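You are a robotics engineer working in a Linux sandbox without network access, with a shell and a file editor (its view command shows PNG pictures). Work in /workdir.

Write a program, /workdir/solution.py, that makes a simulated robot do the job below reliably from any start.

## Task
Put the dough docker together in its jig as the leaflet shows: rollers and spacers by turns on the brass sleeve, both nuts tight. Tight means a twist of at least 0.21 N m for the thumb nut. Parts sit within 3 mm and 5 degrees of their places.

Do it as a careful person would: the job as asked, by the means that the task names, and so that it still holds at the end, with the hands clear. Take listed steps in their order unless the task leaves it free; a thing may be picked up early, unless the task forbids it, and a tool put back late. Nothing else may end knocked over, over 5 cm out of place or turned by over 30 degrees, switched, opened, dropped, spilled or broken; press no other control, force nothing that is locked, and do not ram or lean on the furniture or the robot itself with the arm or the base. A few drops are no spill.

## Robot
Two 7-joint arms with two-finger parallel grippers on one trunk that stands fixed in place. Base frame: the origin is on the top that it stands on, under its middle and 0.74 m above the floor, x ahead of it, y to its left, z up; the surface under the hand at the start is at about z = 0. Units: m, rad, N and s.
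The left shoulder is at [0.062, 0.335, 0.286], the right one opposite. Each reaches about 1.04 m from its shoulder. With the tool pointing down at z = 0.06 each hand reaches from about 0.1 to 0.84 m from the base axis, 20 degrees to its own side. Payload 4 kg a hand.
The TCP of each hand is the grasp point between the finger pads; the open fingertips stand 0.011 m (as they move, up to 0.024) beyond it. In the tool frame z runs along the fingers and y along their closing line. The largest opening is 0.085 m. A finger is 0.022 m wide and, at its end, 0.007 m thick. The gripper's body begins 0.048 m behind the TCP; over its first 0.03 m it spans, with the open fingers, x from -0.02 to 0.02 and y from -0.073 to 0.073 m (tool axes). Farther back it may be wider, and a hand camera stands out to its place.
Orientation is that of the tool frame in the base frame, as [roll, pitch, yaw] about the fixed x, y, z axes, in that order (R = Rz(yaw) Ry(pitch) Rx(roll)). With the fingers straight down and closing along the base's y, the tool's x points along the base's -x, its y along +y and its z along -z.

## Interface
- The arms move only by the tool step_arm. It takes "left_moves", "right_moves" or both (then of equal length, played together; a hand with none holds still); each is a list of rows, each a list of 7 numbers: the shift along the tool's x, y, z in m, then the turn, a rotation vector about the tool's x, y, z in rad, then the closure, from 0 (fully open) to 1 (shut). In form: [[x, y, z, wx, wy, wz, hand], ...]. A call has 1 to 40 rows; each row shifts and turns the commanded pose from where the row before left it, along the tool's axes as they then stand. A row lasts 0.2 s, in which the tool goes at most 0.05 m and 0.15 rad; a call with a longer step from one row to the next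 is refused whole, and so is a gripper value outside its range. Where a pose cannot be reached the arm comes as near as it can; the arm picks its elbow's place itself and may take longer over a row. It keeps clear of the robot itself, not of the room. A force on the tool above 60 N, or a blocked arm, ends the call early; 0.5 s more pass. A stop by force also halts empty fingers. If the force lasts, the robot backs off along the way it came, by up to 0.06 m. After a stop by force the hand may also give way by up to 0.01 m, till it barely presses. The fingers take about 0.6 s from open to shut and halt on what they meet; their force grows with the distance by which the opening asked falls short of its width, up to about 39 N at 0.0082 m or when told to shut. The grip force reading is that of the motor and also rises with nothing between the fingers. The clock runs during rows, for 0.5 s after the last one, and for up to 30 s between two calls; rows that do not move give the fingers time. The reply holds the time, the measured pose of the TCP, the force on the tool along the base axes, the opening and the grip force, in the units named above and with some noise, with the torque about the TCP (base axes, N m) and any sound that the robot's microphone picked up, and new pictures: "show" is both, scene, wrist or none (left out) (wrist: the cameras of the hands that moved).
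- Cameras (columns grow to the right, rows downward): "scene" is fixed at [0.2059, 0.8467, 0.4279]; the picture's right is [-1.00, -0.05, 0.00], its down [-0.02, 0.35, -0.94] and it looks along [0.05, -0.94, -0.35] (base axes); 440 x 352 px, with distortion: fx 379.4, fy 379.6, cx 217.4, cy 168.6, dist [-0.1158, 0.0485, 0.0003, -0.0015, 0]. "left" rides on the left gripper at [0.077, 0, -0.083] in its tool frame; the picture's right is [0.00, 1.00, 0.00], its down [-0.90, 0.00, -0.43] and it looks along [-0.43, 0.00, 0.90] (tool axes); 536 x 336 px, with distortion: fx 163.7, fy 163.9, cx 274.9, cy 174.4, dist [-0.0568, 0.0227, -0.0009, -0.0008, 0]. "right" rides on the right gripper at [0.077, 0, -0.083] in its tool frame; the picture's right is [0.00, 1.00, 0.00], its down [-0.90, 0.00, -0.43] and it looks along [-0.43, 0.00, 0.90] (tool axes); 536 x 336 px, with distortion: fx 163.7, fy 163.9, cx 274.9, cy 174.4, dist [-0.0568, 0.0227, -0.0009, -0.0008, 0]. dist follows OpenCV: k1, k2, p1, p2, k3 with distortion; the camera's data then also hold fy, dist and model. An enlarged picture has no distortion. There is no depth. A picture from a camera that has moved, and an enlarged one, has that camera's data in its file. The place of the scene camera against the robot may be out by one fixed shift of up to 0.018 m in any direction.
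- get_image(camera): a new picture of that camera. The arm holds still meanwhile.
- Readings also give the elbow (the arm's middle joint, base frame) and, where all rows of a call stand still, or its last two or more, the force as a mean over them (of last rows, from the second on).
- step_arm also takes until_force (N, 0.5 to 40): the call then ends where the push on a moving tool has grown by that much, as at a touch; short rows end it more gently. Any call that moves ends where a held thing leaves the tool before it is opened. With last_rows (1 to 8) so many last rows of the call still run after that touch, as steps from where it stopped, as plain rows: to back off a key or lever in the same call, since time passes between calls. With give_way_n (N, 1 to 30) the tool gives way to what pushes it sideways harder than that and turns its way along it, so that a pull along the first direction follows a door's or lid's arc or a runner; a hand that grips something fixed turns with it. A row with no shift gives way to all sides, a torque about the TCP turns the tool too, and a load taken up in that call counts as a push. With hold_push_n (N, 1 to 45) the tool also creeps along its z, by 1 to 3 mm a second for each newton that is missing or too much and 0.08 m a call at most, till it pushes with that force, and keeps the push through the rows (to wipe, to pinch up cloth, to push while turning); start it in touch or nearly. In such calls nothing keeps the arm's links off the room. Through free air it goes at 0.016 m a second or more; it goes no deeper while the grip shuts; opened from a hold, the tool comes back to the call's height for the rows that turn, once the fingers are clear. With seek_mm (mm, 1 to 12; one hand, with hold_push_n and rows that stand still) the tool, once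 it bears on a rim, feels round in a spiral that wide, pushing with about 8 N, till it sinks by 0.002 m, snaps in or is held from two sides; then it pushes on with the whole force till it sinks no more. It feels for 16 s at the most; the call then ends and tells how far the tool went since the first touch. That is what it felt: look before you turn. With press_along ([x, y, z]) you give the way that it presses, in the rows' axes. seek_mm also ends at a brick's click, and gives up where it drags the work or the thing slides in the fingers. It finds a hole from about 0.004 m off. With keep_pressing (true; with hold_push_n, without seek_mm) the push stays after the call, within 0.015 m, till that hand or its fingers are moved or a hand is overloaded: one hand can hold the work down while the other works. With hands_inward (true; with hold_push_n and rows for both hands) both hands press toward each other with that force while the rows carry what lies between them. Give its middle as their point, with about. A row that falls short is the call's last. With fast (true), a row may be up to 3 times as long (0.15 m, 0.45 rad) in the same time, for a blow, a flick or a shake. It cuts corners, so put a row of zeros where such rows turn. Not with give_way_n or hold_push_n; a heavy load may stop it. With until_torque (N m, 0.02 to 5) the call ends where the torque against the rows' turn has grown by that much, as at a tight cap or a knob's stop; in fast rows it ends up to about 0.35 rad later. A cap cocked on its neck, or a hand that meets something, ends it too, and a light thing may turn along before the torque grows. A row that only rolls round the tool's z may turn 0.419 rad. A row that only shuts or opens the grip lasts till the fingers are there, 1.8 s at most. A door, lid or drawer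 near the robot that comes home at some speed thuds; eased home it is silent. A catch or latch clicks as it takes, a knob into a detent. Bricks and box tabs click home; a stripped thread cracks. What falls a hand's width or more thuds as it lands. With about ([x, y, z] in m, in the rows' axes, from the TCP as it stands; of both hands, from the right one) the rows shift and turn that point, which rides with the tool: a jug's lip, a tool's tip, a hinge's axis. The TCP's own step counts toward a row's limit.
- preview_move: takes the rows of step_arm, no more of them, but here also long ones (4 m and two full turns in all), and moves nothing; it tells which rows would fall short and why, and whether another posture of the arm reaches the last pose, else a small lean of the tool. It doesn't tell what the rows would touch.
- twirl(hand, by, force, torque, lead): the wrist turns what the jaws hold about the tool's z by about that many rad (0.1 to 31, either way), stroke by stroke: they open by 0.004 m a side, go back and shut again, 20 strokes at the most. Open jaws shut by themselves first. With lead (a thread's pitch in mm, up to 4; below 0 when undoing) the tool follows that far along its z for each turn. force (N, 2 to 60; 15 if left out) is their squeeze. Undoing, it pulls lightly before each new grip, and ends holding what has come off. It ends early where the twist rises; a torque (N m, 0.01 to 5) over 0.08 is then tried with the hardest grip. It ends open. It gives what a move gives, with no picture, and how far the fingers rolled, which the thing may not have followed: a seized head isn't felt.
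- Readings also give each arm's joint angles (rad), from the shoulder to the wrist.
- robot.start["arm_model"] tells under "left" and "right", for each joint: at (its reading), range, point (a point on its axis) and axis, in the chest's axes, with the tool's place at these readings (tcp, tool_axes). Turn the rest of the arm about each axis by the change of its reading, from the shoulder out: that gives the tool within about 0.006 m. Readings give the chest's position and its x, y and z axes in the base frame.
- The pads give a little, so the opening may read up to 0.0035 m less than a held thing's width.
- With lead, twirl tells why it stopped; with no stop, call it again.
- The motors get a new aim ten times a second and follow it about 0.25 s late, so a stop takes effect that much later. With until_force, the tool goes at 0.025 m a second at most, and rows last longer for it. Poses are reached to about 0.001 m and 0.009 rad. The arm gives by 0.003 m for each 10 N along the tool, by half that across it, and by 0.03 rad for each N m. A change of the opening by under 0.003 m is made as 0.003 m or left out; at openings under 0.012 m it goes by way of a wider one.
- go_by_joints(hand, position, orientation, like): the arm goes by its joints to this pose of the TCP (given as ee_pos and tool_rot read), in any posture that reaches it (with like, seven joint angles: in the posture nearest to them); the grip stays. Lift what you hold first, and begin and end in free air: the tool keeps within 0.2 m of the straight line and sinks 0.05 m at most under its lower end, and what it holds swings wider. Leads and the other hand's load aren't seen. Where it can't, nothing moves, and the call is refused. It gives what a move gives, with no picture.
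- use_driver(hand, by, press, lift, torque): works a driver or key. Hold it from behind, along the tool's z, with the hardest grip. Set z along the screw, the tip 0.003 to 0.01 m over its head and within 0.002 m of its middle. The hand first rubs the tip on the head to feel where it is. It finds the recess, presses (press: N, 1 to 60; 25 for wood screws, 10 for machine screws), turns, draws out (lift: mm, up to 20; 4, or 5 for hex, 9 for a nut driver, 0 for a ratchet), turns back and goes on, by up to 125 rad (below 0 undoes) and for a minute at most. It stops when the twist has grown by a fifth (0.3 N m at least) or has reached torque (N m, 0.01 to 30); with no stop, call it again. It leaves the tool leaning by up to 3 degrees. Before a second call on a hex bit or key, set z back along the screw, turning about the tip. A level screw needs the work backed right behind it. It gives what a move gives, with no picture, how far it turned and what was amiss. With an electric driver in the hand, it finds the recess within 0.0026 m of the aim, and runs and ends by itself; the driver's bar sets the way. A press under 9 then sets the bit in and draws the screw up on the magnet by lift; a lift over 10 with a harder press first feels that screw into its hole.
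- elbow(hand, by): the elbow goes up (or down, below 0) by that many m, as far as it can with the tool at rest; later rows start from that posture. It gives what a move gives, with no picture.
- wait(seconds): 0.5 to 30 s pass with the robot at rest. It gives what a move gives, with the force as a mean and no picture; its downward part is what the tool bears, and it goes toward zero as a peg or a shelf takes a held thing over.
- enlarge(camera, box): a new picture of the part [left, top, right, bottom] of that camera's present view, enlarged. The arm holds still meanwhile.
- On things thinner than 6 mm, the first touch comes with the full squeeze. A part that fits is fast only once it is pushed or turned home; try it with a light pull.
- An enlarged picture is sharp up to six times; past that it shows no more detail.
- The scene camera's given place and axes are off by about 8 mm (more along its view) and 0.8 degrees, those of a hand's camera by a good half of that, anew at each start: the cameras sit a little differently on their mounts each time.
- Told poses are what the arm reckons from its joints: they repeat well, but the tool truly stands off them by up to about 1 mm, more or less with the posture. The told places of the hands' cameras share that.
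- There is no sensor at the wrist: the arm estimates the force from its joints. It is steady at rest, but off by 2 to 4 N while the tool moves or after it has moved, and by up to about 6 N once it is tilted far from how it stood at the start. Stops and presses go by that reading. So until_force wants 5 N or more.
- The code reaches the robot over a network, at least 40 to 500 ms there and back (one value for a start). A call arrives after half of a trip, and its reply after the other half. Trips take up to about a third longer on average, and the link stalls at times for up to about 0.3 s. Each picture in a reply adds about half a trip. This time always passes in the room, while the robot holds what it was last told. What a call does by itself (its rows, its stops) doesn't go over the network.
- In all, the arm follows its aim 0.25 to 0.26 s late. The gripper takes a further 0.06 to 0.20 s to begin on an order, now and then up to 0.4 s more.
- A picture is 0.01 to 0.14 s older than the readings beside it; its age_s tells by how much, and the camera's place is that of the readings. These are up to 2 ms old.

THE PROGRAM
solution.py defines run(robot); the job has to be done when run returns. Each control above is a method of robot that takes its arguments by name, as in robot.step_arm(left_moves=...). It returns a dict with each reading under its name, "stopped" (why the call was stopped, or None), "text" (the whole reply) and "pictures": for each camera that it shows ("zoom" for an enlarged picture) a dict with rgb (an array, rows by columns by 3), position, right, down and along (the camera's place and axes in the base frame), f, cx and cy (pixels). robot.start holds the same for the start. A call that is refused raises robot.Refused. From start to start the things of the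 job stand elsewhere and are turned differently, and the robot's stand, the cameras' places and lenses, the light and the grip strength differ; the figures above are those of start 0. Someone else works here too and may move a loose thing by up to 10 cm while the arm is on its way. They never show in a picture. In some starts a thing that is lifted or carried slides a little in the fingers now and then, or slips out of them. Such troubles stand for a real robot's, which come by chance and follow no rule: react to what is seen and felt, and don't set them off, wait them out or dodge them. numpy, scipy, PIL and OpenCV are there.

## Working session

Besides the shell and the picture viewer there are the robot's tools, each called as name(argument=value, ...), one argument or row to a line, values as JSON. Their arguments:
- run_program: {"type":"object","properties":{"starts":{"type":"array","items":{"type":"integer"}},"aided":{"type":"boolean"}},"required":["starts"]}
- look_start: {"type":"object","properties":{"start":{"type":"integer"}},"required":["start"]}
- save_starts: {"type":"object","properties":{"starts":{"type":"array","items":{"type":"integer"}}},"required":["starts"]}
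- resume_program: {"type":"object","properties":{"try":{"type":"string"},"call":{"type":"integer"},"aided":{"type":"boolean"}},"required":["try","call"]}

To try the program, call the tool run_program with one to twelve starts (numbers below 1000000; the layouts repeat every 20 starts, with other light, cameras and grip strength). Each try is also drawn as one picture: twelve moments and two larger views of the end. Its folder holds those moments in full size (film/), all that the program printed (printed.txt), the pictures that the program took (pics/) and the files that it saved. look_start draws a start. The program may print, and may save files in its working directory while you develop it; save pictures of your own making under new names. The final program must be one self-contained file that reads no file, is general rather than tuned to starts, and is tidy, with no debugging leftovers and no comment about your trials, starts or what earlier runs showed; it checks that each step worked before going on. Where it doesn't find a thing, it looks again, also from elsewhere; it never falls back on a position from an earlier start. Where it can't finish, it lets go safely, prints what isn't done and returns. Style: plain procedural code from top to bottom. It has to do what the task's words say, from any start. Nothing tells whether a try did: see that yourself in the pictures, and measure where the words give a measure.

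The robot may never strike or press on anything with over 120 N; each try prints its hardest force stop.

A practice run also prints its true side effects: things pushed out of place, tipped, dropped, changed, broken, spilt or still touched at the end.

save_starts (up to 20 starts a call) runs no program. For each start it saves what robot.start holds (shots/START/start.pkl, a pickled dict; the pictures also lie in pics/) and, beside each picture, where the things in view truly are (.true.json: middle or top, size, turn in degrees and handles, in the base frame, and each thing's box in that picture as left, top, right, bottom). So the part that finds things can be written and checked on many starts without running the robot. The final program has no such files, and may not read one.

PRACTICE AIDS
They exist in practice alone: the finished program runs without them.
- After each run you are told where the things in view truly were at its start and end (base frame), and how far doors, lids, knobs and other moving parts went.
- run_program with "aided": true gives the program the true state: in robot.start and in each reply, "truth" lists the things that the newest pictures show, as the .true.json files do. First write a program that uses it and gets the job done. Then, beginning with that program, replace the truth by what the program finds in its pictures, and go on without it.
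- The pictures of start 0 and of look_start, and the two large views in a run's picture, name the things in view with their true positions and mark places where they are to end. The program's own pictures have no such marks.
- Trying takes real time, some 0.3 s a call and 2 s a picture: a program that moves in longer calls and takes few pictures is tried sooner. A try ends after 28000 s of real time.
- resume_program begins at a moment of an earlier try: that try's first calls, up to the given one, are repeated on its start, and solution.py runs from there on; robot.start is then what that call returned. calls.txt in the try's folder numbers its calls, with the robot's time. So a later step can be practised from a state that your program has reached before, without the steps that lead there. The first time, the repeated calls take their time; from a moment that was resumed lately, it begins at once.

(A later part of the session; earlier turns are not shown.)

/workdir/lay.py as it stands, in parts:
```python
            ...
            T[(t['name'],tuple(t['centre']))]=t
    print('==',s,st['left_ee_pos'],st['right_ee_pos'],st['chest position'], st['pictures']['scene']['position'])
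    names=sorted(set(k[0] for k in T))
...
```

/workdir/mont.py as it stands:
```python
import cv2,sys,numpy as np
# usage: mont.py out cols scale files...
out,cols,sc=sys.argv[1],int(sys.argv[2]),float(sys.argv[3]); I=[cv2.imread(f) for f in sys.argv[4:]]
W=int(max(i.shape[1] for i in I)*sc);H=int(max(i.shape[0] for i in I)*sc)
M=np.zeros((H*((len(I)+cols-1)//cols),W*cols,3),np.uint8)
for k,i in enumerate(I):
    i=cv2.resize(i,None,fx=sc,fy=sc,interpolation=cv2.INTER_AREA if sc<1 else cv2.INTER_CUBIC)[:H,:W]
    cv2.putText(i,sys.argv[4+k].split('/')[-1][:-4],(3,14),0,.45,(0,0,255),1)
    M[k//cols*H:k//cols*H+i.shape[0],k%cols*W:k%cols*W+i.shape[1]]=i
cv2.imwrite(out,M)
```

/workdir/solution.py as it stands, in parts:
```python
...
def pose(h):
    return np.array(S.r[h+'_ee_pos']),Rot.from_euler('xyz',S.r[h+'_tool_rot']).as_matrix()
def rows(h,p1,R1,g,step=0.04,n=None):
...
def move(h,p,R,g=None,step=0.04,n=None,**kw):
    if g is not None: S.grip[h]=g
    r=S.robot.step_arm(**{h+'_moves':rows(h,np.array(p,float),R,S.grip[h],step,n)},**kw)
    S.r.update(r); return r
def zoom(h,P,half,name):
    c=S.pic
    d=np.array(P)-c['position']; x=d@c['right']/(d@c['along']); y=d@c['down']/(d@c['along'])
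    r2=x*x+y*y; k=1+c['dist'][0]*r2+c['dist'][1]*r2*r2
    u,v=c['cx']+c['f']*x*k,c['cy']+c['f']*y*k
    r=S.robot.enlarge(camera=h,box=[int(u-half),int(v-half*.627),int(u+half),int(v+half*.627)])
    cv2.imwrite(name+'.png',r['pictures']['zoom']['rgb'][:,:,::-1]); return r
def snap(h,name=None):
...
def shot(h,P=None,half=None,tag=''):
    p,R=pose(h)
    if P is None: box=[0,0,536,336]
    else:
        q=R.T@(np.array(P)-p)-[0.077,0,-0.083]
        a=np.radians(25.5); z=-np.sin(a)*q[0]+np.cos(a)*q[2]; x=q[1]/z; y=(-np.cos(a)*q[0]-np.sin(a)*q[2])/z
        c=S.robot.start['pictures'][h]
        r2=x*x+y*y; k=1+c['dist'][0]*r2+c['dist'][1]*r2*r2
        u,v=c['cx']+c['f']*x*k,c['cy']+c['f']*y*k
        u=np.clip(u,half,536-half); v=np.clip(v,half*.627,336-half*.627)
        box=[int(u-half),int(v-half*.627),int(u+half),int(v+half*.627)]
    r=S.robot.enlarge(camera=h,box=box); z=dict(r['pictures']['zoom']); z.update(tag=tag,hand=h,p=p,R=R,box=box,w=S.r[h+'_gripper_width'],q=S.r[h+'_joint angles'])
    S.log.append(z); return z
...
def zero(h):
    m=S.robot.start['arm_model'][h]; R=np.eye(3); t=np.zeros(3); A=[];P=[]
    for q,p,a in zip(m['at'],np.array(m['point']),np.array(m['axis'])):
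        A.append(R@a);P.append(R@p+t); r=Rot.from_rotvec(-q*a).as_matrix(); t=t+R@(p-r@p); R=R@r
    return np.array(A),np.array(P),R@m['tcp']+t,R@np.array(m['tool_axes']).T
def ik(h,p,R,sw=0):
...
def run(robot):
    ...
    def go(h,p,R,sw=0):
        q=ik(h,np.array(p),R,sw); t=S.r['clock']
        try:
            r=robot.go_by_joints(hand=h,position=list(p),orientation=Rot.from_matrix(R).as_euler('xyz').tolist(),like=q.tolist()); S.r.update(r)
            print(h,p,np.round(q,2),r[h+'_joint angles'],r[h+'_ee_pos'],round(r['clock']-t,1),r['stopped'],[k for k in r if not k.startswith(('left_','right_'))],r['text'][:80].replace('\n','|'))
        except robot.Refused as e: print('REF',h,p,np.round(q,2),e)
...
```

View /workdir/v/a.png

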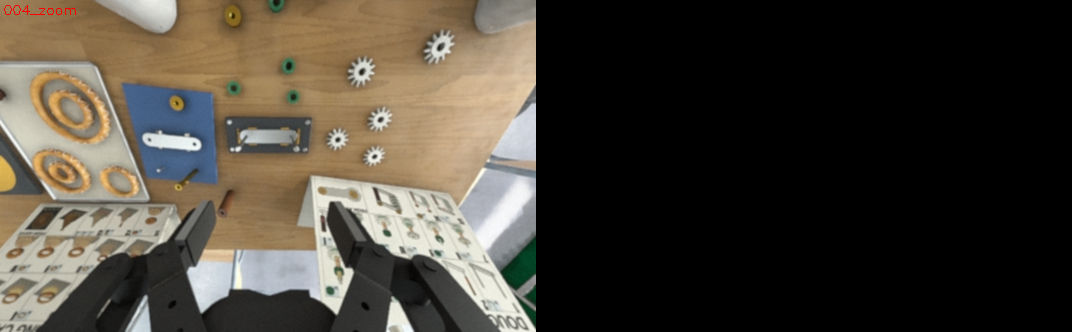

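```bash
cd /workdir
mkdir -p src dev; cat > build.sh <<'E'
#!/bin/bash
cd /workdir; python3 - "$@" <<'P'
import glob,sys
t='\n\n\n'.join(open(f).read().strip('\n') for f in sorted(glob.glob('src/*.py'))+sys.argv[1:])+'\n'
open('solution.py','w').write(t); compile(t,'solution.py','exec'); print(t.count('\n'),'lines')
P
E
chmod +x build.sh
cat > src/1_head.py <<'E'
"""Puts the dough docker together in its jig, in the order of the leaflet.

The hand cameras find the jig, the parts and what stands in the way, and are calibrated on the jig.
Each part is looked at before it is taken, measured in the fingers, threaded on under a force limit
and looked at again in its place. Lengths are in metres, angles in radians; a pose is (place, axes).
"""
from itertools import combinations, product
from types import SimpleNamespace as Record

import cv2
import numpy as np
from scipy.spatial import cKDTree
from scipy.spatial.transform import Rotation

X, Y, Z = np.eye(3)
DOWN = np.diag([-1.0, 1.0, -1.0])
HANDS = ("right", "left")

# The robot.
UPPER_ARM, FOREARM, WRIST_TO_TCP = 0.4208, 0.3143, 0.3095
WIDEST, HALF_PAD = 0.0853, 0.011
TRAVEL_HEIGHT, PARK_HEIGHT, HOVER = 0.33, 0.42, 0.06

# The frame in its jig. The jig's x runs from the wooden grip's post to the rollers' post.
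POST_X, POST_RADIUS = 0.055, 0.004
BOARD_TOP, FRAME_TOP, SLEEVE_TOP, PLATE_TOP, POST_TOP = 0.008, 0.017, 0.109, 0.114, 0.126
THREAD_PITCH, NUT_TORQUE = 1.25, 0.33

# The parts, each about its own z: radius, half its height, radius of the bore's mouth, width between
# the pads, and how far below its top the fingertips go.
SHAPES = {
    "sleeve": Record(radius=0.007, half=0.046, mouth=0.0055, width=0.014, depth=0.030),
    "roller": Record(radius=0.017, half=0.005, mouth=0.0085, width=0.054, depth=0.0085),
    "spacer": Record(radius=0.014, half=0.005, mouth=0.0085, width=0.028, depth=0.008),
    "grip": Record(radius=0.014, half=0.046, mouth=0.0055, width=0.028, depth=0.030),
    "plate": Record(radius=0.016, half=0.0025, mouth=0.005, width=0.032, depth=0.008),
    "nut": Record(radius=0.0147, half=0.007, mouth=0.005, width=0.030, depth=0.011),
}
TUBES = ("sleeve", "grip")
PIN_STEP, PIN_REACH = np.pi / 6, 0.028

# What the program knows at any moment; begin() fills it.
S = Record()


class Stuck(Exception):
    """The job cannot go on."""


# ---------------------------------------------------------------- geometry

def unit(v):
    return v / np.linalg.norm(v, axis=-1, keepdims=True)


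def apart(a, b):
    return float(np.linalg.norm(np.subtract(a, b)))


def rot(vector):
    return cv2.Rodrigues(np.asarray(vector, float))[0]


def turn_between(R0, R1):
    """The rotation vector from R0 to R1, in the axes of R0."""
    return Rotation.from_matrix(R0.T @ R1).as_rotvec()


def swing(a, b):
    """The least rotation that lays direction a on direction b."""
    across = np.cross(a, b)
    return rot(across / (np.linalg.norm(across) + 1e-12) * np.arctan2(np.linalg.norm(across), a @ b))


def heading(v):
    return np.arctan2(v[1], v[0])


def bearing(angle):
    return np.array([np.cos(angle), np.sin(angle), 0.0])


def wrapped(angle, period=2 * np.pi):
    return (angle + period / 2) % period - period / 2


def at_height(p, z):
    return np.array([p[0], p[1], z])


def thing(kind, p, R=np.eye(3)):
    return Record(kind=kind, p=np.array(p, float), R=np.array(R), score=0.0)


def upright(part):
    return abs(part.R[2, 2]) > 0.9


def on_jig(x, z):
    return at_height(S.jig.p + x * S.jig.R[:, 0], z)
E
cat > src/2_arm.py <<'E'
# ---------------------------------------------------------------- the arms

def call(control, **arguments):
    reply = getattr(S.robot, control)(**arguments)
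    S.now.update(reply)
    return reply


def tool(hand):
    return np.array(S.now[hand + "_ee_pos"]), Rotation.from_euler("xyz", S.now[hand + "_tool_rot"]).as_matrix()


def joints(hand):
    return np.array(S.now[hand + "_joint angles"])


def opening(hand):
    return S.now[hand + "_gripper_width"]


def fingertip(width):
    """How far the fingertips stand beyond the TCP; they swing on a link."""
    return np.sqrt(0.05715 ** 2 - (width / 2 - 0.0049) ** 2) - 0.032


def read_arm(hand):
    """The shoulder's place, the joints' senses and the tool's axes with all joints at zero."""
    model = S.robot.start["arm_model"][hand]
    R, senses = np.eye(3), []
    for angle, axis in zip(model["at"], np.array(model["axis"])):
        senses.append(np.sign((R @ axis).sum()))
        R = R @ rot(-angle * axis)
    shoulder = at_height(model["point"][0], model["point"][1][2]) + S.robot.start["chest position"]
    return Record(shoulder=shoulder, senses=np.array(senses), axes=R @ np.array(model["tool_axes"]).T,
                  limits=np.array(model["range"]))


def zyz(R):
    return np.array([np.arctan2(R[1, 2], R[0, 2]), np.arccos(np.clip(R[2, 2], -1, 1)), np.arctan2(R[2, 1], -R[2, 0])])


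def posture(hand, pose, swivel=0.0):
    """Joint angles, elbow and wrist for a pose, with the elbow up; None if the arm cannot take it."""
    arm, (p, R) = S.arms[hand], pose
    wrist = p - WRIST_TO_TCP * R[:, 2]
    span = apart(wrist, arm.shoulder)
    if not 0.255 < span < 0.724:
        return None
    out = (wrist - arm.shoulder) / span
    hinge = rot(swivel * out) @ unit(np.array([-out[1], out[0], 0.0]))
    lift = np.arccos((UPPER_ARM ** 2 + span ** 2 - FOREARM ** 2) / (2 * UPPER_ARM * span))
    bend = np.arccos((span ** 2 - UPPER_ARM ** 2 - FOREARM ** 2) / (2 * UPPER_ARM * FOREARM))
    along = rot(-lift * hinge) @ out
    upper = np.c_[np.cross(hinge, along), hinge, along]
    angles = np.r_[zyz(upper), bend, zyz((upper @ rot(bend * Y)).T @ R @ arm.axes.T)]
    for first in (0, 4):
        if abs(angles[first + 2 if first == 0 else first]) > 2.0:
            angles[first:first + 3] = wrapped(angles[first:first + 3] * [1, -1, 1] + [np.pi, 0, np.pi])
    angles *= arm.senses
    room = np.minimum(angles - arm.limits[:, 0], arm.limits[:, 1] - angles)
    if room[[0, 1, 2, 4, 6]].min() < 0.15 or room[5] < 0.06 or abs(angles[5]) < 0.2:
        return None
    return Record(angles=angles, elbow=arm.shoulder + UPPER_ARM * along, wrist=wrist, span=span)


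def rows_along(hand, poses, step):
    """The rows of step_arm that lead from the commanded pose through these poses."""
    (p, R), rows = S.aim[hand], []
    closure = float(np.clip(1 - S.asked[hand] / WIDEST, 0, 1))
    for p1, R1 in poses:
        turn = turn_between(R, R1)
        count = int(np.ceil(max(apart(p, p1) / step, np.linalg.norm(turn) / 0.1, 1)))
        for k in range(count):
            rows.append([*((R @ rot(turn * k / count)).T @ (p1 - p) / count), *(turn / count), closure])
        p, R = p1, R1
    return np.array(rows).tolist()


def move(hand, poses, step=0.03, **options):
    """Moves on straight lines through the poses and comes to rest; tells whether the tool got there."""
    rows = rows_along(hand, poses + poses[-1:], step)
    for first in range(0, len(rows), 40):
        stopped = call("step_arm", **{hand + "_moves": rows[first:first + 40]}, **options)["stopped"]
        if stopped:
            break
    p, R = tool(hand)
    arrived = not stopped and apart(p, poses[-1][0]) < 0.003 and np.linalg.norm(turn_between(R, poses[-1][1])) < 0.03
    S.aim[hand] = (poses[-1][0] + 0.2 * (p - poses[-1][0]), poses[-1][1]) if arrived else (p, R)
    return arrived


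def shifted(hand, by):
    return S.aim[hand][0] + by, S.aim[hand][1]


def would_arrive(hand, poses):
    return "fall short" not in S.robot.preview_move(**{hand + "_moves": rows_along(hand, poses, 0.1)})["text"]


def set_fingers(hand, width):
    S.asked[hand] = width
    call("step_arm", **{hand + "_moves": rows_along(hand, [S.aim[hand]] * 3, 1.0)})


def swing_to(hand, pose, angles):
    """Goes by the joints from one high pose to another; tells whether the tool got there."""
    try:
        call("go_by_joints", hand=hand, position=pose[0].tolist(), like=angles.tolist(),
             orientation=Rotation.from_matrix(pose[1]).as_euler("xyz").tolist())
    except S.robot.Refused:
        return False
    arrived = not S.now["stopped"] and apart(tool(hand)[0], pose[0]) < 0.003
    S.aim[hand] = pose if arrived else tool(hand)
    return arrived


def overhead(hand, pose, height):
    """The pose at this height above the given one, drawn in as far as the arm's reach needs."""
    p, R = at_height(pose[0], max(height, pose[0][2])), pose[1]
    out = p - WRIST_TO_TCP * R[:, 2] - S.arms[hand].shoulder
    level = np.hypot(out[0], out[1])
    return p - at_height(out, 0) * max(0.0, 1 - np.sqrt(0.70 ** 2 - out[2] ** 2) / level), R


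def travel_height(hand):
    return TRAVEL_HEIGHT + (0.04 if hand in S.held and S.held[hand].kind in TUBES else 0.0)


def rise(hand):
    """Lifts the hand to the height at which it travels: straight up at first."""
    if S.aim[hand][0][2] < travel_height(hand) - 0.01:
        low = overhead(hand, S.aim[hand], min(S.aim[hand][0][2] + HOVER, travel_height(hand)))
        move(hand, [low, overhead(hand, low, travel_height(hand))])


def park(hand):
    """Puts the hand high up beside its own shoulder, out of the other one's way."""
    side = np.sign(S.arms[hand].shoulder[1])
    place = at_height(S.arms[hand].shoulder + 0.36 * bearing(1.15 * side), PARK_HEIGHT)
    if apart(tool(hand)[0], place) > 0.02:
        rise(hand)
        poses = [(place, rot(yaw * Z) @ DOWN) for yaw in np.arange(0, 2 * np.pi, 0.3)]
        options = [(pose, bent.angles) for pose in poses for bent in [posture(hand, pose)] if bent]
        for pose, angles in sorted(options, key=lambda option: apart(option[1], joints(hand)))[::4]:
            if swing_to(hand, pose, angles):
                return


def go(way):
    """Follows a planned way down to its first low pose; tells whether the whole way is open."""
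    hand = way.hand
    p, R = S.aim[hand]
    if apart(p, way.poses[0][0]) < 0.045 and apart(way.angles[1], joints(hand)) < 0.9:
        return would_arrive(hand, way.poses) and move(hand, way.poses[:1])
    return go_high(way) and descend(way)


def go_high(way):
    park(HANDS[1 - HANDS.index(way.hand)])
    rise(way.hand)
    S.busy = way.hand
    return swing_to(way.hand, way.top, way.angles[0])


def descend(way):
    down = [overhead(way.hand, way.poses[0], way.poses[0][0][2] + HOVER)] + way.poses
    return would_arrive(way.hand, down) and move(way.hand, down[:2])
E
cat > src/3_see.py <<'E'
# ---------------------------------------------------------------- pictures

def camera_axes(picture):
    u, _, v = np.linalg.svd(np.c_[picture["right"], picture["down"], picture["along"]])
    return u @ v


def as_view(hand, picture):
    """A picture without distortion, with its camera and the pose of the tool that took it."""
    p, R = np.array(picture["position"]), camera_axes(picture)
    place, axes = S.mount[hand]
    return Record(hand=hand, p=p, R=R, f=picture["f"], c=np.array([picture["cx"], picture["cy"]]),
                  rgb=picture["rgb"], tone=np.log(picture["rgb"].astype(np.float32) + 25), tensors={},
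                  tool=(p - R @ axes.T @ place, R @ axes.T), holding=hand in S.held)


def look(hand, points=None, margin=0.03):
    """Takes a picture: all of the camera's view, or enlarged to hold the points and a margin round them."""
    lens = S.robot.start["pictures"][hand]
    size = np.array(lens["rgb"].shape[1::-1])
    box = np.r_[0, 0, size]
    if points is not None:
        (p, R), (place, axes) = tool(hand), S.mount[hand]
        around = np.reshape(points, (-1, 1, 3)) + margin * np.r_[np.eye(3), -np.eye(3)]
        seen = ((around.reshape(-1, 3) - p) @ R - place) @ axes
        flat = np.clip(seen[:, :2] / np.maximum(seen[:, 2:], 0.02), -1.6, 1.6)
        r2 = (flat ** 2).sum(1, keepdims=True)
        pixels = [lens["cx"], lens["cy"]] + lens["f"] * flat * (1 + lens["dist"][0] * r2 + lens["dist"][1] * r2 ** 2)
        half = size / 2 * np.clip((np.ptp(pixels, axis=0) / size).max(), 1 / 6, 1)
        middle = np.clip((pixels.min(0) + pixels.max(0)) / 2, half, size - half)
        box = np.r_[middle - half, middle + half]
    return as_view(hand, S.robot.enlarge(camera=hand, box=np.round(box).astype(int).tolist())["pictures"]["zoom"])


def eye(view):
    """The camera's pose, corrected by what is known of how it sits on its mount."""
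    error = S.mount_error[view.hand]
    return view.p + view.R @ error[:3], view.R @ rot(error[3:])


def project(view, points):
    p, R = eye(view)
    seen = (points - p) @ R
    return view.c + view.f * seen[..., :2] / np.maximum(seen[..., 2:], 1e-3)


def rays(view, pixels):
    flat = (np.asarray(pixels, float) - view.c) / view.f
    return unit(np.concatenate([flat, np.ones_like(flat[..., :1])], axis=-1)) @ eye(view)[1].T


def on_level(view, pixels, z):
    """Where the pixels' rays meet the level z."""
    p, along = eye(view)[0], rays(view, pixels)
    return p + along * (z - p[2]) / np.minimum(along[..., 2:], -0.05)


def in_sight(view, pixels):
    """Which pixels lie in the picture and clear of the open gripper."""
    across, down = np.moveaxis((pixels - view.c) / view.f, -1, 0)
    behind_gripper = (down > 0.65) | ((down > 0.15) & (abs(across) > 0.3) & (abs(across) < 2.2 * down + 0.3))
    return ((pixels > 2) & (pixels < np.array(view.rgb.shape[1::-1]) - 3)).all(-1) & (view.holding | ~behind_gripper)


def sample(image, pixels):
    """The image's values at a rows-by-columns array of pixels."""
    return cv2.remap(image, pixels.astype(np.float32), None, cv2.INTER_LINEAR, borderMode=cv2.BORDER_REPLICATE)


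# ---------------------------------------------------------------- outlines: rows of point and tangent

def arc(x, y, z, radius, first=0.0, last=2 * np.pi, count=32):
    a = first + (np.arange(count) + 0.5) / count * (last - first)
    return np.c_[x + radius * np.cos(a), y + radius * np.sin(a), np.full(count, z), -np.sin(a), np.cos(a), 0 * a]


def segment(a, b, count):
    a, b = np.array(a, float), np.array(b, float)
    return np.c_[a + np.outer((np.arange(count) + 0.5) / count, b - a), np.tile(unit(b - a), (count, 1))]


def flanks(seen_from, x, radius, low, high, count):
    """The two sides of an upright cylinder."""
    towards = seen_from - x * X
    spread = np.arccos(min(1.0, radius / np.hypot(towards[0], towards[1])))
    feet = [x * X + radius * bearing(heading(towards) + side * spread) for side in (1, -1)]
    return [segment(foot + low * Z, foot + high * Z, count) for foot in feet] if spread > 0.3 else []


def stadium(z):
    radius = SHAPES["plate"].radius
    return ([segment([-POST_X, s * radius, z], [POST_X, s * radius, z], 20) for s in (1, -1)]
            + [arc(s * POST_X, 0, z, radius, -s * np.pi / 2, (2 - s) * np.pi / 2, 12) for s in (1, -1)])


def jig_outline(seen_from):
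    lines = stadium(FRAME_TOP - 0.0005)
    for s in (1, -1):
        z = 0.011 * (s * seen_from[:2] < [0.105, 0.045])
        lines += [segment([s * 0.105, -0.04, z[0]], [s * 0.105, 0.04, z[0]], 8),
                  segment([-0.1, s * 0.045, z[1]], [0.1, s * 0.045, z[1]], 16),
                  arc(s * 0.094, 0.034, 0.013, 0.0047, count=12), arc(s * 0.094, -0.034, 0.013, 0.0047, count=12),
                  arc(s * POST_X, 0, POST_TOP, 0.003, count=12)]
        lines += flanks(seen_from, s * POST_X, POST_RADIUS, SLEEVE_TOP, POST_TOP - 0.001, 6)
    return lines


def round_outline(shape, seen_from):
    lines = flanks(seen_from, 0, shape.radius, -shape.half, shape.half, 24 if shape.half > 0.02 else 5)
    middle, spread = heading(seen_from), np.arccos(min(1.0, shape.radius / np.hypot(seen_from[0], seen_from[1])))
    for end in (1, -1):
        if end * seen_from[2] > shape.half + 0.15 * np.hypot(seen_from[0], seen_from[1]):
            lines += [arc(0, 0, end * shape.half, shape.radius), arc(0, 0, end * shape.half, shape.mouth, count=20)]
        elif spread > 0.3:
            lines.append(arc(0, 0, end * shape.half, shape.radius, middle - spread, middle + spread, 12))
    return lines


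def outline(view, part):
    """The edges that a thing shows to the camera, in the base frame."""
    seen_from = part.R.T @ (eye(view)[0] - part.p)
    near = np.sign(seen_from[2])
    if part.kind == "jig":
        lines = jig_outline(seen_from)
    elif part.kind == "post":
        lines = [arc(0, 0, 0, 0.003, count=24)] + flanks(seen_from, 0, POST_RADIUS, -0.011, -0.001, 10)
    elif part.kind == "plate":
        shape = SHAPES["plate"]
        lines = stadium(near * shape.half) + [arc(s * POST_X, 0, near * shape.half, shape.mouth, count=16) for s in (1, -1)]
    elif part.kind == "roller":
        shape = SHAPES["roller"]
        lines = [arc(0, 0, near * shape.half, shape.radius), arc(0, 0, near * shape.half, shape.mouth)]
        for R, s in product([rot(k * PIN_STEP * Z) for k in range(12)], (1, -1)):
            lines.append(segment(R @ [0.021, s * 0.003, 0], R @ [PIN_REACH, s * 0.0015, 0], 2))
    else:
        lines = round_outline(SHAPES[part.kind], seen_from)
    lines = np.vstack(lines)
    return part.p + lines[:, :3] @ part.R.T, lines[:, 3:] @ part.R.T


# ---------------------------------------------------------------- fitting outlines to pictures

def normals(view, points, tangents):
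    along = project(view, points + 1e-4 * tangents) - project(view, points) + 1e-9
    return unit(along)[:, ::-1] * [-1, 1]


def pixels_per_metre(view, point):
    p, R = eye(view)
    return view.f / max((point - p) @ R[:, 2], 0.03)


def edge_directions(view, blur):
    """The doubled direction of the edge at each pixel, near unit length where the edge is clear."""
    blur = max(0.8, round(blur * 2) / 2)
    if blur not in view.tensors:
        soft = cv2.GaussianBlur(view.tone, (0, 0), min(blur, 1.5))
        gx, gy = cv2.Sobel(soft, -1, 1, 0) / 8, cv2.Sobel(soft, -1, 0, 1) / 8
        tensor = np.dstack([(gx * gx - gy * gy).sum(2), (2 * gx * gy).sum(2), (gx * gx + gy * gy).sum(2)])
        view.tensors[blur] = cv2.GaussianBlur(tensor[..., :2] / (tensor[..., 2:] + 0.025 ** 2), (0, 0), blur * 0.7)
    return view.tensors[blur]


def agreement(view, part, shifts=np.zeros((1, 3)), blur=0.0):
    """How well the outline lies on edges, from about 0 to 1, for each shift of the thing."""
    points, tangents = outline(view, part)
    nx, ny = normals(view, points, tangents).T
    pixels = project(view, points + shifts[:, None])
    field = sample(edge_directions(view, blur * pixels_per_metre(view, part.p)), pixels)
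    shown = in_sight(view, pixels)
    along = (field[..., 0] * (nx * nx - ny * ny) + field[..., 1] * 2 * nx * ny) * shown
    return along.sum(1) / np.maximum(shown.sum(1), 0.7 * len(points))


def search(view, part, span, step, turns=np.zeros((1, 3)), plane=(X, Y)):
    """Lays the thing where its outline agrees best, among turns and a grid of shifts."""
    grid = np.arange(-span, span + step / 2, step)
    shifts = np.array([a * plane[0] + b * plane[1] for a in grid for b in grid])
    turned = [thing(part.kind, part.p, rot(turn) @ part.R) for turn in turns]
    scores = np.array([agreement(view, option, shifts, step / 2) for option in turned])
    best_turn, best_shift = np.unravel_index(scores.argmax(), scores.shape)
    part.p, part.R, part.score = part.p + shifts[best_shift], turned[best_turn].R, scores.max()


def edge_offsets(view, part, reach):
    """Outline points, how their pixels move with them, the pixel offsets to the nearest clear edges, and weights."""
    points, tangents = outline(view, part)
    pixels, across = project(view, points), normals(view, points, tangents)
    reach = max(2.0, reach * pixels_per_metre(view, part.p))
    steps = np.arange(-reach - 1, reach + 1.1, 0.5)
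    soft = cv2.GaussianBlur(view.tone, (0, 0), 0.8)
    profile = sum(sample(soft, (pixels + side * across[:, ::-1] * [-1, 1])[:, None] + steps[:, None] * across[:, None])
                  for side in (-1.2, 0, 1.2)) / 3
    slope = np.linalg.norm(profile[:, 2:] - profile[:, :-2], axis=2)
    before, middle, after, steps = slope[:, :-2], slope[:, 1:-1], slope[:, 2:], steps[2:-2]
    merit = np.minimum(middle, 0.2) * (middle > before) * (middle >= after) * np.exp(-0.5 * (steps / reach) ** 2)
    best = np.arange(len(points)), merit.argmax(1)
    offsets = steps[best[1]] + 0.25 * (before - after)[best] / np.minimum((before - 2 * middle + after)[best], -1e-6)
    weights = np.minimum(merit[best] / 0.06, 1) ** 2 * in_sight(view, pixels) / (1 + (2.5 * offsets / reach) ** 2)
    gains = np.stack([((project(view, points + 1e-5 * axis) - pixels) * across).sum(1) * 1e5 for axis in np.eye(3)], 1)
    return points, gains, offsets, weights


def fit(views, part, doubt, reaches=(0.002, 0.002, 0.0012, 0.0008, 0.0006, 0.0006), axes=np.eye(3), mount_doubt=None):
    """Refines a thing's pose on the edges in the views.

    doubt holds how far its shift and turn along the axes may be out; with mount_doubt the camera's
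    seat on its mount is refined as well.
    """
    doubt = np.r_[doubt, np.full(6, 1e-9) if mount_doubt is None else mount_doubt]
    total = np.zeros(12)
    for reach in reaches:
        normal, pull = np.diag(1 / doubt ** 2), -total / doubt ** 2
        for view in views:
            points, gains, offsets, weights = edge_offsets(view, part, reach)
            p, R = eye(view)
            slopes = np.c_[gains @ axes, np.cross(points - part.p, gains) @ axes,
                           -gains @ R, -np.cross(points - p, gains) @ R]
            normal += slopes.T @ (slopes * weights[:, None]) / 4
            pull += slopes.T @ (offsets * weights) / 4
        change = np.linalg.solve(normal, pull)
        total += change
        part.p, part.R = part.p + axes @ change[:3], rot(axes @ change[3:6]) @ part.R
        S.mount_error[views[0].hand] += change[6:]
    part.score = float(np.mean([agreement(view, part)[0] for view in views]))
E
cat > dims.py <<'E'
import json,glob,pickle,sys
src=''.join(open(f).read()+'\n' for f in sorted(glob.glob('src/[123]*.py'))); exec(src)
S.held={}; S.mount={'right':(np.zeros(3),np.eye(3))}; S.mount_error={'right':np.zeros(6)}
L=pickle.load(open('runs/005_start1/log.pkl','rb'))
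for off in (0,-.5,.5):
  for sub in (range(1,17),[1,3,9,15],[1,3,9,10,15],[1,2,3,8,9]):
    S.mount_error['right'][:]=0
    V=[as_view('right',L[i]) for i in sub]
    for v in V: v.c=v.c+off
    j=thing('jig',[.36,-.11,0],rot(np.pi/2*Z))
    fit(V,j,[.01,.01,.0003,1e-5,1e-5,.05],[.006]*3+[.004]*3+[.002]*3+[.001]*4,mount_doubt=[.005]*3+[.01]*3)
    w=as_view('right',L[0]); w.c=w.c+off; k=thing('jig',j.p,j.R); fit([w],k,[.01,.01,1e-5,1e-5,1e-5,.05])
    print(off,len(V),np.round(j.p*1e3,2),np.round(S.mount_error['right']*[1e3,1e3,1e3,57.3,57.3,57.3],2),round(j.score,3),np.round((k.p-j.p)*1e3,2))
S.mount_error['right'][:]=0
V=[as_view('right',z) for z in L[1:17]]; j=thing('jig',[.36,-.11,0],rot(np.pi/2*Z)); fit(V,j,[.01,.01,.0003,1e-5,1e-5,.05],[.006]*3+[.004]*3+[.002]*3+[.001]*4,mount_doubt=[.005]*3+[.01]*3)
F=sorted(glob.glob('runs/004_start1/pics/*zoom.png'))
def load(f):
    d=json.load(open(f[:-3]+'json')); d['rgb']=cv2.imread(f)[:,:,::-1].copy(); return as_view('right',d)
def draw(v,part,name):
    im=cv2.resize(v.rgb[:,:,::-1].copy(),None,fx=1.5,fy=1.5)
    for u in project(v,outline(v,part)[0]): cv2.circle(im,tuple(np.round((u+.5)*1.5*16-8).astype(int).tolist()),16,(0,0,255),-1,cv2.LINE_AA,4)
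    cv2.imwrite(f'v/{name}.png',im)
for i,kind,p,yaw in ((2,'grip',[.443,-.085,.046],0),(4,'plate',[.389,-.355,.0205],-86),(5,'sleeve',[.466,-.305,.054],0),(6,'nut',[.321,-.426,.015],0),(7,'spacer',[.263,-.207,.005],0),(8,'roller',[.218,.123,.005],-97)):
    v=load(F[i]); v.holding=True; t=thing(kind,p,rot(np.radians(yaw)*Z)); search(v,t,.004,.001)
    fit([v],t,[.01,.01,1e-5,1e-5,1e-5,.1 if yaw else 1e-5]); print(kind,np.round((t.p-p)*1e3,2),round(t.score,2),round(np.degrees(heading(t.R[:,0])),1),end=' ')
    draw(v,t,kind)
    if kind!='plate':
        sh=SHAPES[kind]; a=np.arange(72)*np.pi/36; rr=np.arange(.002,.031,.0001)
        P=t.p+sh.half*Z+rr[None,:,None]*np.c_[np.cos(a),np.sin(a),0*a][:,None]
        G=np.median(np.linalg.norm(np.diff(sample(cv2.GaussianBlur(v.tone,(0,0),.7),project(v,P)),axis=1),axis=2),0)
        print([round(float(rr[k]*1e3+.05),2) for k in range(1,len(G)-1) if G[k]>G[k-1] and G[k]>G[k+1] and G[k]>.03],end=' ')
    fit([v],t,[.01,.01,.01,1e-5,1e-5,.1 if yaw else 1e-5]); print('free z',np.round((t.p-p)*1e3,2))
E
python3 dims.py;  python3 mont.py v/a.png 3 0.66 v/{grip,plate,sleeve,nut,spacer,roller}.png
```

```text
0 16 [ 359.72 -110.06   -0.43] [ 3.95 -0.43 -0.76  0.4  -0.62 -0.29] 0.833 [-0.28 -0.45  0.  ]
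0 4 [ 3.5970e+02 -1.1013e+02 -2.1000e-01] [ 3.98 -0.3  -0.81  0.4  -0.64 -0.24] 0.834 [-0.23 -0.4  -0.  ]
0 5 [ 3.5971e+02 -1.1012e+02 -2.0000e-01] [ 3.98 -0.28 -0.82  0.41 -0.64 -0.24] 0.838 [-0.26 -0.4  -0.  ]
0 5 [ 3.5968e+02 -1.1008e+02 -1.0000e-02] [ 3.92 -0.28 -1.15  0.39 -0.61 -0.27] 0.837 [-0.26 -0.41  0.  ]
-0.5 16 [ 359.72 -110.06   -0.45] [ 3.94 -0.47 -0.69  0.45 -0.67 -0.3 ] 0.834 [0.26 0.01 0.  ]
-0.5 4 [ 3.5971e+02 -1.1014e+02 -2.2000e-01] [ 3.95 -0.33 -0.79  0.45 -0.69 -0.24] 0.834 [0.3  0.06 0.  ]
-0.5 5 [ 3.5971e+02 -1.1012e+02 -1.9000e-01] [ 3.96 -0.29 -0.81  0.47 -0.69 -0.26] 0.838 [0.28 0.03 0.  ]
-0.5 5 [ 3.5968e+02 -1.1010e+02 -1.0000e-02] [ 3.88 -0.31 -1.1   0.44 -0.66 -0.28] 0.837 [0.28 0.04 0.  ]
0.5 16 [ 359.71 -110.05   -0.42] [ 3.99 -0.4  -0.83  0.35 -0.57 -0.29] 0.833 [-0.81 -0.88 -0.  ]
0.5 4 [ 3.5970e+02 -1.1011e+02 -2.2000e-01] [ 3.99 -0.31 -0.85  0.35 -0.58 -0.24] 0.833 [-0.79 -0.86 -0.  ]
0.5 5 [ 3.5970e+02 -1.1012e+02 -2.1000e-01] [ 3.99 -0.3  -0.84  0.35 -0.58 -0.23] 0.838 [-0.78 -0.84 -0.  ]
0.5 5 [ 3.5968e+02 -1.1007e+02 -1.0000e-02] [ 3.98 -0.25 -1.21  0.34 -0.57 -0.25] 0.836 [-0.8  -0.87 -0.  ]
grip [-0.83  0.08 -0.  ] 0.83 0.0 [4.15, 4.65, 5.45, 13.85] free z [-0.32  0.17 -1.02]
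plate [-0.26 -0.09 -0.  ] 0.92 -86.4 free z [ 0.23 -0.17 -1.52]
sleeve [-0.56 -0.51 -0.  ] 0.82 0.0 [3.75, 4.65, 5.15, 6.95] free z [ 1.53  0.14 -1.66]
nut [-0.15 -0.27 -0.  ] 0.69 -0.0 [2.55, 3.85, 4.85, 14.65] free z [ 0.34 -0.32 -0.88]
spacer [-1.18  0.08 -0.  ] 0.91 -0.0 [7.05, 8.45, 13.85] free z [-0.78  0.06 -0.7 ]
roller [-0.36 -0.06 -0.  ] 0.84 -97.3 [6.75, 6.95, 7.65, 8.55, 17.05] free z [-0.21 -0.07 -0.24]
```

View /workdir/v/a.png

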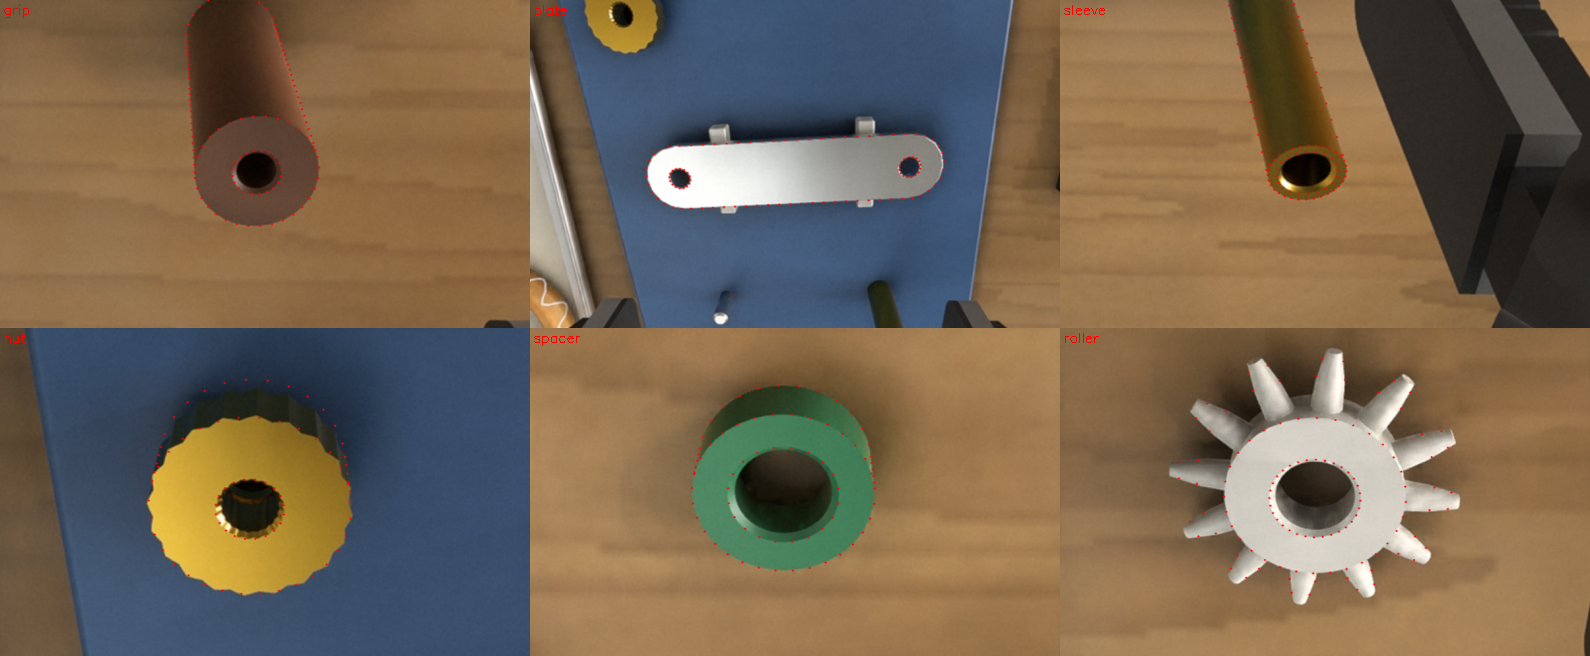

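```bash
cd /workdir; python3 - <<'E'
import json
for s in range(20):
    T={}
    for k in (s,s+20):
      for c in ('scene','right','left'):
        for t in json.load(open(f'shots/{k}/pics/000_{c}.true.json'))['things']:
            T[(t['name'],tuple(t['centre']))]=t
    print(s,[(t['name'][-4:],t['centre'],t['yaw'],t['tilt']) for t in T.values() if t['tilt']!=0], sum(k[0]=='thumb nut' for k in T),sum(k[0]=='green spacer' for k in T),[(t['centre'][:2],t['yaw']) for t in T.values() if t['name']=='docker frame'])
E
sed -i 's/c=np.array(\[picture\["cx"\], picture\["cy"\]\]),/c=np.array([picture["cx"], picture["cy"]]) - 0.5,/' src/3_see.py
cat > dev/peek.py <<'E'
def begin(robot):
    S.robot, S.now, S.held, S.busy = robot, dict(robot.start), {}, None
    S.arms = {hand: read_arm(hand) for hand in HANDS}
    S.aim = {hand: tool(hand) for hand in HANDS}
    S.asked = {hand: WIDEST for hand in HANDS}
    S.mount_error = {hand: np.zeros(6) for hand in HANDS}
    S.mount = {}
    for hand in HANDS:
        (p, R), picture = tool(hand), robot.start["pictures"][hand]
        S.mount[hand] = R.T @ (picture["position"] - p), R.T @ camera_axes(picture)
def run(robot):
    begin(robot); park('left'); h='right'
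    odd=[t for t in robot.start['truth'] if t['tilt']>5]; print(odd)
    for t in odd[:1]:
        P=np.array(t['centre']); n=0
        for yaw in np.arange(0,6.28,1.05):
            R=rot(yaw*Z)@DOWN; pose=(P+[0,0,0.14]+0.03*R[:,0]*-1,R); b=posture(h,overhead(h,pose,.33))
            if b and swing_to(h,overhead(h,pose,.33),b.angles):
                move(h,[pose]); v=look(h,P,0.03 if 'nut' in t['name'] else 0.06); cv2.imwrite(f'odd{n}.png',v.rgb[:,:,::-1]); n+=1; rise(h)
                if n==3: break
E
./build.sh dev/peek.py
```

```text
0 [] 2 4 []
1 [] 2 4 [([0.36, -0.11], -90.0)]
2 [] 2 4 [([0.36, -0.06], -90.0)]
3 [] 2 4 [([0.31, -0.06], -90.0)]
4 [] 2 4 []
5 [('grip', [0.143, -0.418, 0.013], 96.0, 90)] 2 4 []
6 [('grip', [0.225, -0.206, 0.013], 11.0, 90)] 2 4 [([0.36, -0.11], -90.0)]
7 [] 2 4 []
8 [] 2 4 [([0.36, -0.06], -90.0)]
9 [] 2 4 []
10 [(' nut', [0.231, -0.189, 0.012], -60.0, 44)] 2 4 [([0.31, -0.06], -90.0)]
11 [] 2 4 [([0.31, -0.06], -90.0)]
12 [] 2 4 []
13 [('grip', [0.25, -0.496, 0.027], 179.0, 78), ('grip', [0.25, -0.497, 0.027], 179.0, 78)] 2 4 [([0.36, -0.11], -90.0)]
14 [(' nut', [0.297, 0.352, 0.011], 76.0, 41)] 2 4 []
15 [] 3 5 [([0.51, -0.04], 0.0)]
16 [] 2 4 [([0.36, -0.11], -90.0)]
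17 [(' nut', [0.137, -0.227, 0.012], 84.0, 44), (' nut', [0.138, -0.227, 0.012], 84.0, 44)] 3 4 [([0.26, -0.01], -90.0)]
18 [] 1 5 [([0.36, -0.11], -90.0)]
19 [] 0 4 [([0.31, -0.11], -90.0)]
518 lines
```

run_program(
  starts=[10,13,5],
  aided=true,
)

```text
start 10: the program ran to its end; ended at 53 s after 14 calls; force stops 0; side effects: none; picture: runs/008_start10/film.png
truly, at the start (base frame, m): brass sleeve middle [0.4, -0.25, 0.054], turned -90.0 degrees; wooden grip middle [0.601, -0.169, 0.046], turned -69.0 degrees; pin roller middle [0.183, 0.219, 0.005], turned 78.0 degrees; pin roller middle [0.22, 0.125, 0.005], turned 15.0 degrees; pin roller middle [0.306, 0.295, 0.005], turned -103.0 degrees; pin roller middle [0.419, 0.115, 0.005], turned -5.0 degrees; pin roller middle [0.328, 0.179, 0.005], turned 113.0 degrees; green spacer middle [0.198, -0.005, 0.005], turned 62.0 degrees; green spacer middle [0.126, 0.028, 0.005], turned 158.0 degrees; green spacer middle [0.089, -0.146, 0.005], turned 147.0 degrees; green spacer middle [0.216, -0.119, 0.005], turned -31.0 degrees; side plate middle [0.32, -0.295, 0.021], turned -90.0 degrees; thumb nut middle [0.231, -0.189, 0.012], turned -60.0 degrees; docker leaflet middle [0.612, 0.169, 0.133], turned -89.0 degrees; docker frame middle [0.31, -0.06, 0.069], turned -90.0 degrees; almond ring middle [0.445, -0.492, 0.011], turned -90.0 degrees
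truly, at the end (base frame, m): brass sleeve middle [0.4, -0.25, 0.054], turned -90.0 degrees; wooden grip middle [0.601, -0.169, 0.046], turned -69.0 degrees; pin roller middle [0.183, 0.219, 0.005], turned 78.0 degrees; pin roller middle [0.22, 0.125, 0.005], turned 15.0 degrees; pin roller middle [0.306, 0.295, 0.005], turned -103.0 degrees; pin roller middle [0.419, 0.115, 0.005], turned -5.0 degrees; pin roller middle [0.328, 0.179, 0.005], turned 113.0 degrees; green spacer middle [0.198, -0.005, 0.005], turned 62.0 degrees; green spacer middle [0.126, 0.028, 0.005], turned 158.0 degrees; green spacer middle [0.089, -0.146, 0.005], turned 147.0 degrees; green spacer middle [0.216, -0.119, 0.005], turned -31.0 degrees; side plate middle [0.32, -0.295, 0.021], turned -90.0 degrees; thumb nut middle [0.231, -0.189, 0.012], turned -60.0 degrees; thumb nut middle [0.164, -0.238, 0.007], turned 46.0 degrees; docker frame middle [0.31, -0.06, 0.069], turned -90.0 degrees; blue parts board middle [0.32, -0.295, 0.015], turned -90.0 degrees
[{'name': 'thumb nut', 'centre': [0.231, -0.189, 0.012], 'size': [0.03, 0.03, 0.014], 'yaw': -60.0, 'tilt': 44, 'foot_top_z': [-0.007, 0.031]}]

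start 13: the program ran to its end; ended at 41 s after 14 calls; force stops 0; side effects: none; picture: runs/008_start13/film.png
truly, at the start (base frame, m): brass sleeve middle [0.45, -0.3, 0.054], turned -90.0 degrees; wooden grip middle [0.25, -0.496, 0.027], turned 179.0 degrees; pin roller middle [0.196, 0.173, 0.005], turned 106.0 degrees; pin roller middle [0.119, -0.026, 0.005], turned -95.0 degrees; pin roller middle [0.405, 0.265, 0.005], turned 140.0 degrees; pin roller middle [0.328, 0.077, 0.005], turned -77.0 degrees; pin roller middle [0.458, 0.07, 0.005], turned -47.0 degrees; green spacer middle [0.189, 0.022, 0.005], turned 67.0 degrees; green spacer middle [0.216, -0.064, 0.005], turned 160.0 degrees; green spacer middle [0.275, -0.041, 0.005], turned -55.0 degrees; green spacer middle [0.143, -0.222, 0.005], turned -143.0 degrees; side plate middle [0.37, -0.345, 0.021], turned -90.0 degrees; thumb nut middle [0.25, -0.185, 0.007], turned -131.0 degrees; thumb nut middle [0.311, -0.4, 0.015], turned 87.0 degrees; docker leaflet middle [0.648, 0.036, 0.133], turned -88.0 degrees; docker frame middle [0.36, -0.11, 0.069], turned -90.0 degrees
truly, at the end (base frame, m): brass sleeve middle [0.45, -0.3, 0.054], turned -90.0 degrees; wooden grip middle [0.25, -0.496, 0.027], turned 179.0 degrees; pin roller middle [0.196, 0.173, 0.005], turned 106.0 degrees; pin roller middle [0.119, -0.026, 0.005], turned -95.0 degrees; pin roller middle [0.405, 0.265, 0.005], turned 140.0 degrees; pin roller middle [0.328, 0.077, 0.005], turned -77.0 degrees; pin roller middle [0.458, 0.07, 0.005], turned -47.0 degrees; green spacer middle [0.189, 0.022, 0.005], turned 67.0 degrees; green spacer middle [0.216, -0.064, 0.005], turned 160.0 degrees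; green spacer middle [0.275, -0.041, 0.005], turned -55.0 degrees; green spacer middle [0.143, -0.222, 0.005], turned -143.0 degrees; side plate middle [0.37, -0.345, 0.021], turned -90.0 degrees; thumb nut middle [0.25, -0.185, 0.007], turned -131.0 degrees; thumb nut middle [0.311, -0.4, 0.015], turned 87.0 degrees; almond ring middle [0.302, -0.575, 0.011], turned -90.0 degrees; almond ring middle [0.302, -0.575, 0.011], turned -90.0 degrees
[{'name': 'wooden grip', 'centre': [0.25, -0.496, 0.027], 'size': [0.028, 0.027, 0.092], 'yaw': 179.0, 'tilt': 78, 'foot_top_z': [-0.001, 0.055]}]

start 5: the program ran to its end; ended at 26 s after 13 calls; force stops 0; side effects: none; picture: runs/008_start5/film.png
truly, at the start (base frame, m): brass sleeve middle [0.406, -0.265, 0.054], turned -91.0 degrees; wooden grip middle [0.143, -0.418, 0.013], turned 96.0 degrees; pin roller middle [0.204, 0.258, 0.005], turned 168.0 degrees; pin roller middle [0.106, 0.073, 0.005], turned -69.0 degrees; pin roller middle [0.399, 0.329, 0.005], turned -149.0 degrees; pin roller middle [0.446, -0.001, 0.005], turned -60.0 degrees; pin roller middle [0.325, 0.19, 0.005], turned -46.0 degrees; green spacer middle [0.355, 0.07, 0.005], turned -149.0 degrees; green spacer middle [0.218, 0.13, 0.005], turned -128.0 degrees; green spacer middle [0.127, -0.07, 0.005], turned 113.0 degrees; green spacer middle [0.191, -0.047, 0.005], turned -139.0 degrees; side plate middle [0.326, -0.309, 0.021], turned -91.0 degrees; thumb nut middle [0.154, -0.2, 0.007], turned -63.0 degrees; thumb nut middle [0.216, -0.326, 0.015], turned -101.0 degrees; ring cake leaflet middle [0.623, -0.57, 0.133], turned -90.0 degrees; almond ring middle [0.445, -0.492, 0.011], turned -90.0 degrees
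truly, at the end (base frame, m): brass sleeve middle [0.406, -0.265, 0.054], turned -91.0 degrees; wooden grip middle [0.143, -0.418, 0.013], turned 96.0 degrees; pin roller middle [0.204, 0.258, 0.005], turned 168.0 degrees; pin roller middle [0.106, 0.073, 0.005], turned -69.0 degrees; pin roller middle [0.399, 0.329, 0.005], turned -149.0 degrees; pin roller middle [0.446, -0.001, 0.005], turned -60.0 degrees; pin roller middle [0.325, 0.19, 0.005], turned -46.0 degrees; green spacer middle [0.355, 0.07, 0.005], turned -149.0 degrees; green spacer middle [0.218, 0.13, 0.005], turned -128.0 degrees; green spacer middle [0.127, -0.07, 0.005], turned 113.0 degrees; green spacer middle [0.191, -0.047, 0.005], turned -139.0 degrees; side plate middle [0.326, -0.309, 0.021], turned -91.0 degrees; thumb nut middle [0.154, -0.2, 0.007], turned -63.0 degrees; thumb nut middle [0.216, -0.326, 0.015], turned -101.0 degrees; almond ring middle [0.252, -0.525, 0.011], turned -90.0 degrees; almond ring middle [0.252, -0.525, 0.011], turned -90.0 degrees
[{'name': 'wooden grip', 'centre': [0.143, -0.418, 0.013], 'size': [0.028, 0.027, 0.092], 'yaw': 96.0, 'tilt': 90, 'foot_top_z': [-0.004, 0.031]}]
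```

```bash
cd /workdir; python3 mont.py v/a.png 3 0.9 runs/008_start{10,13,5}/odd*.png
```

```text
(no output)
```

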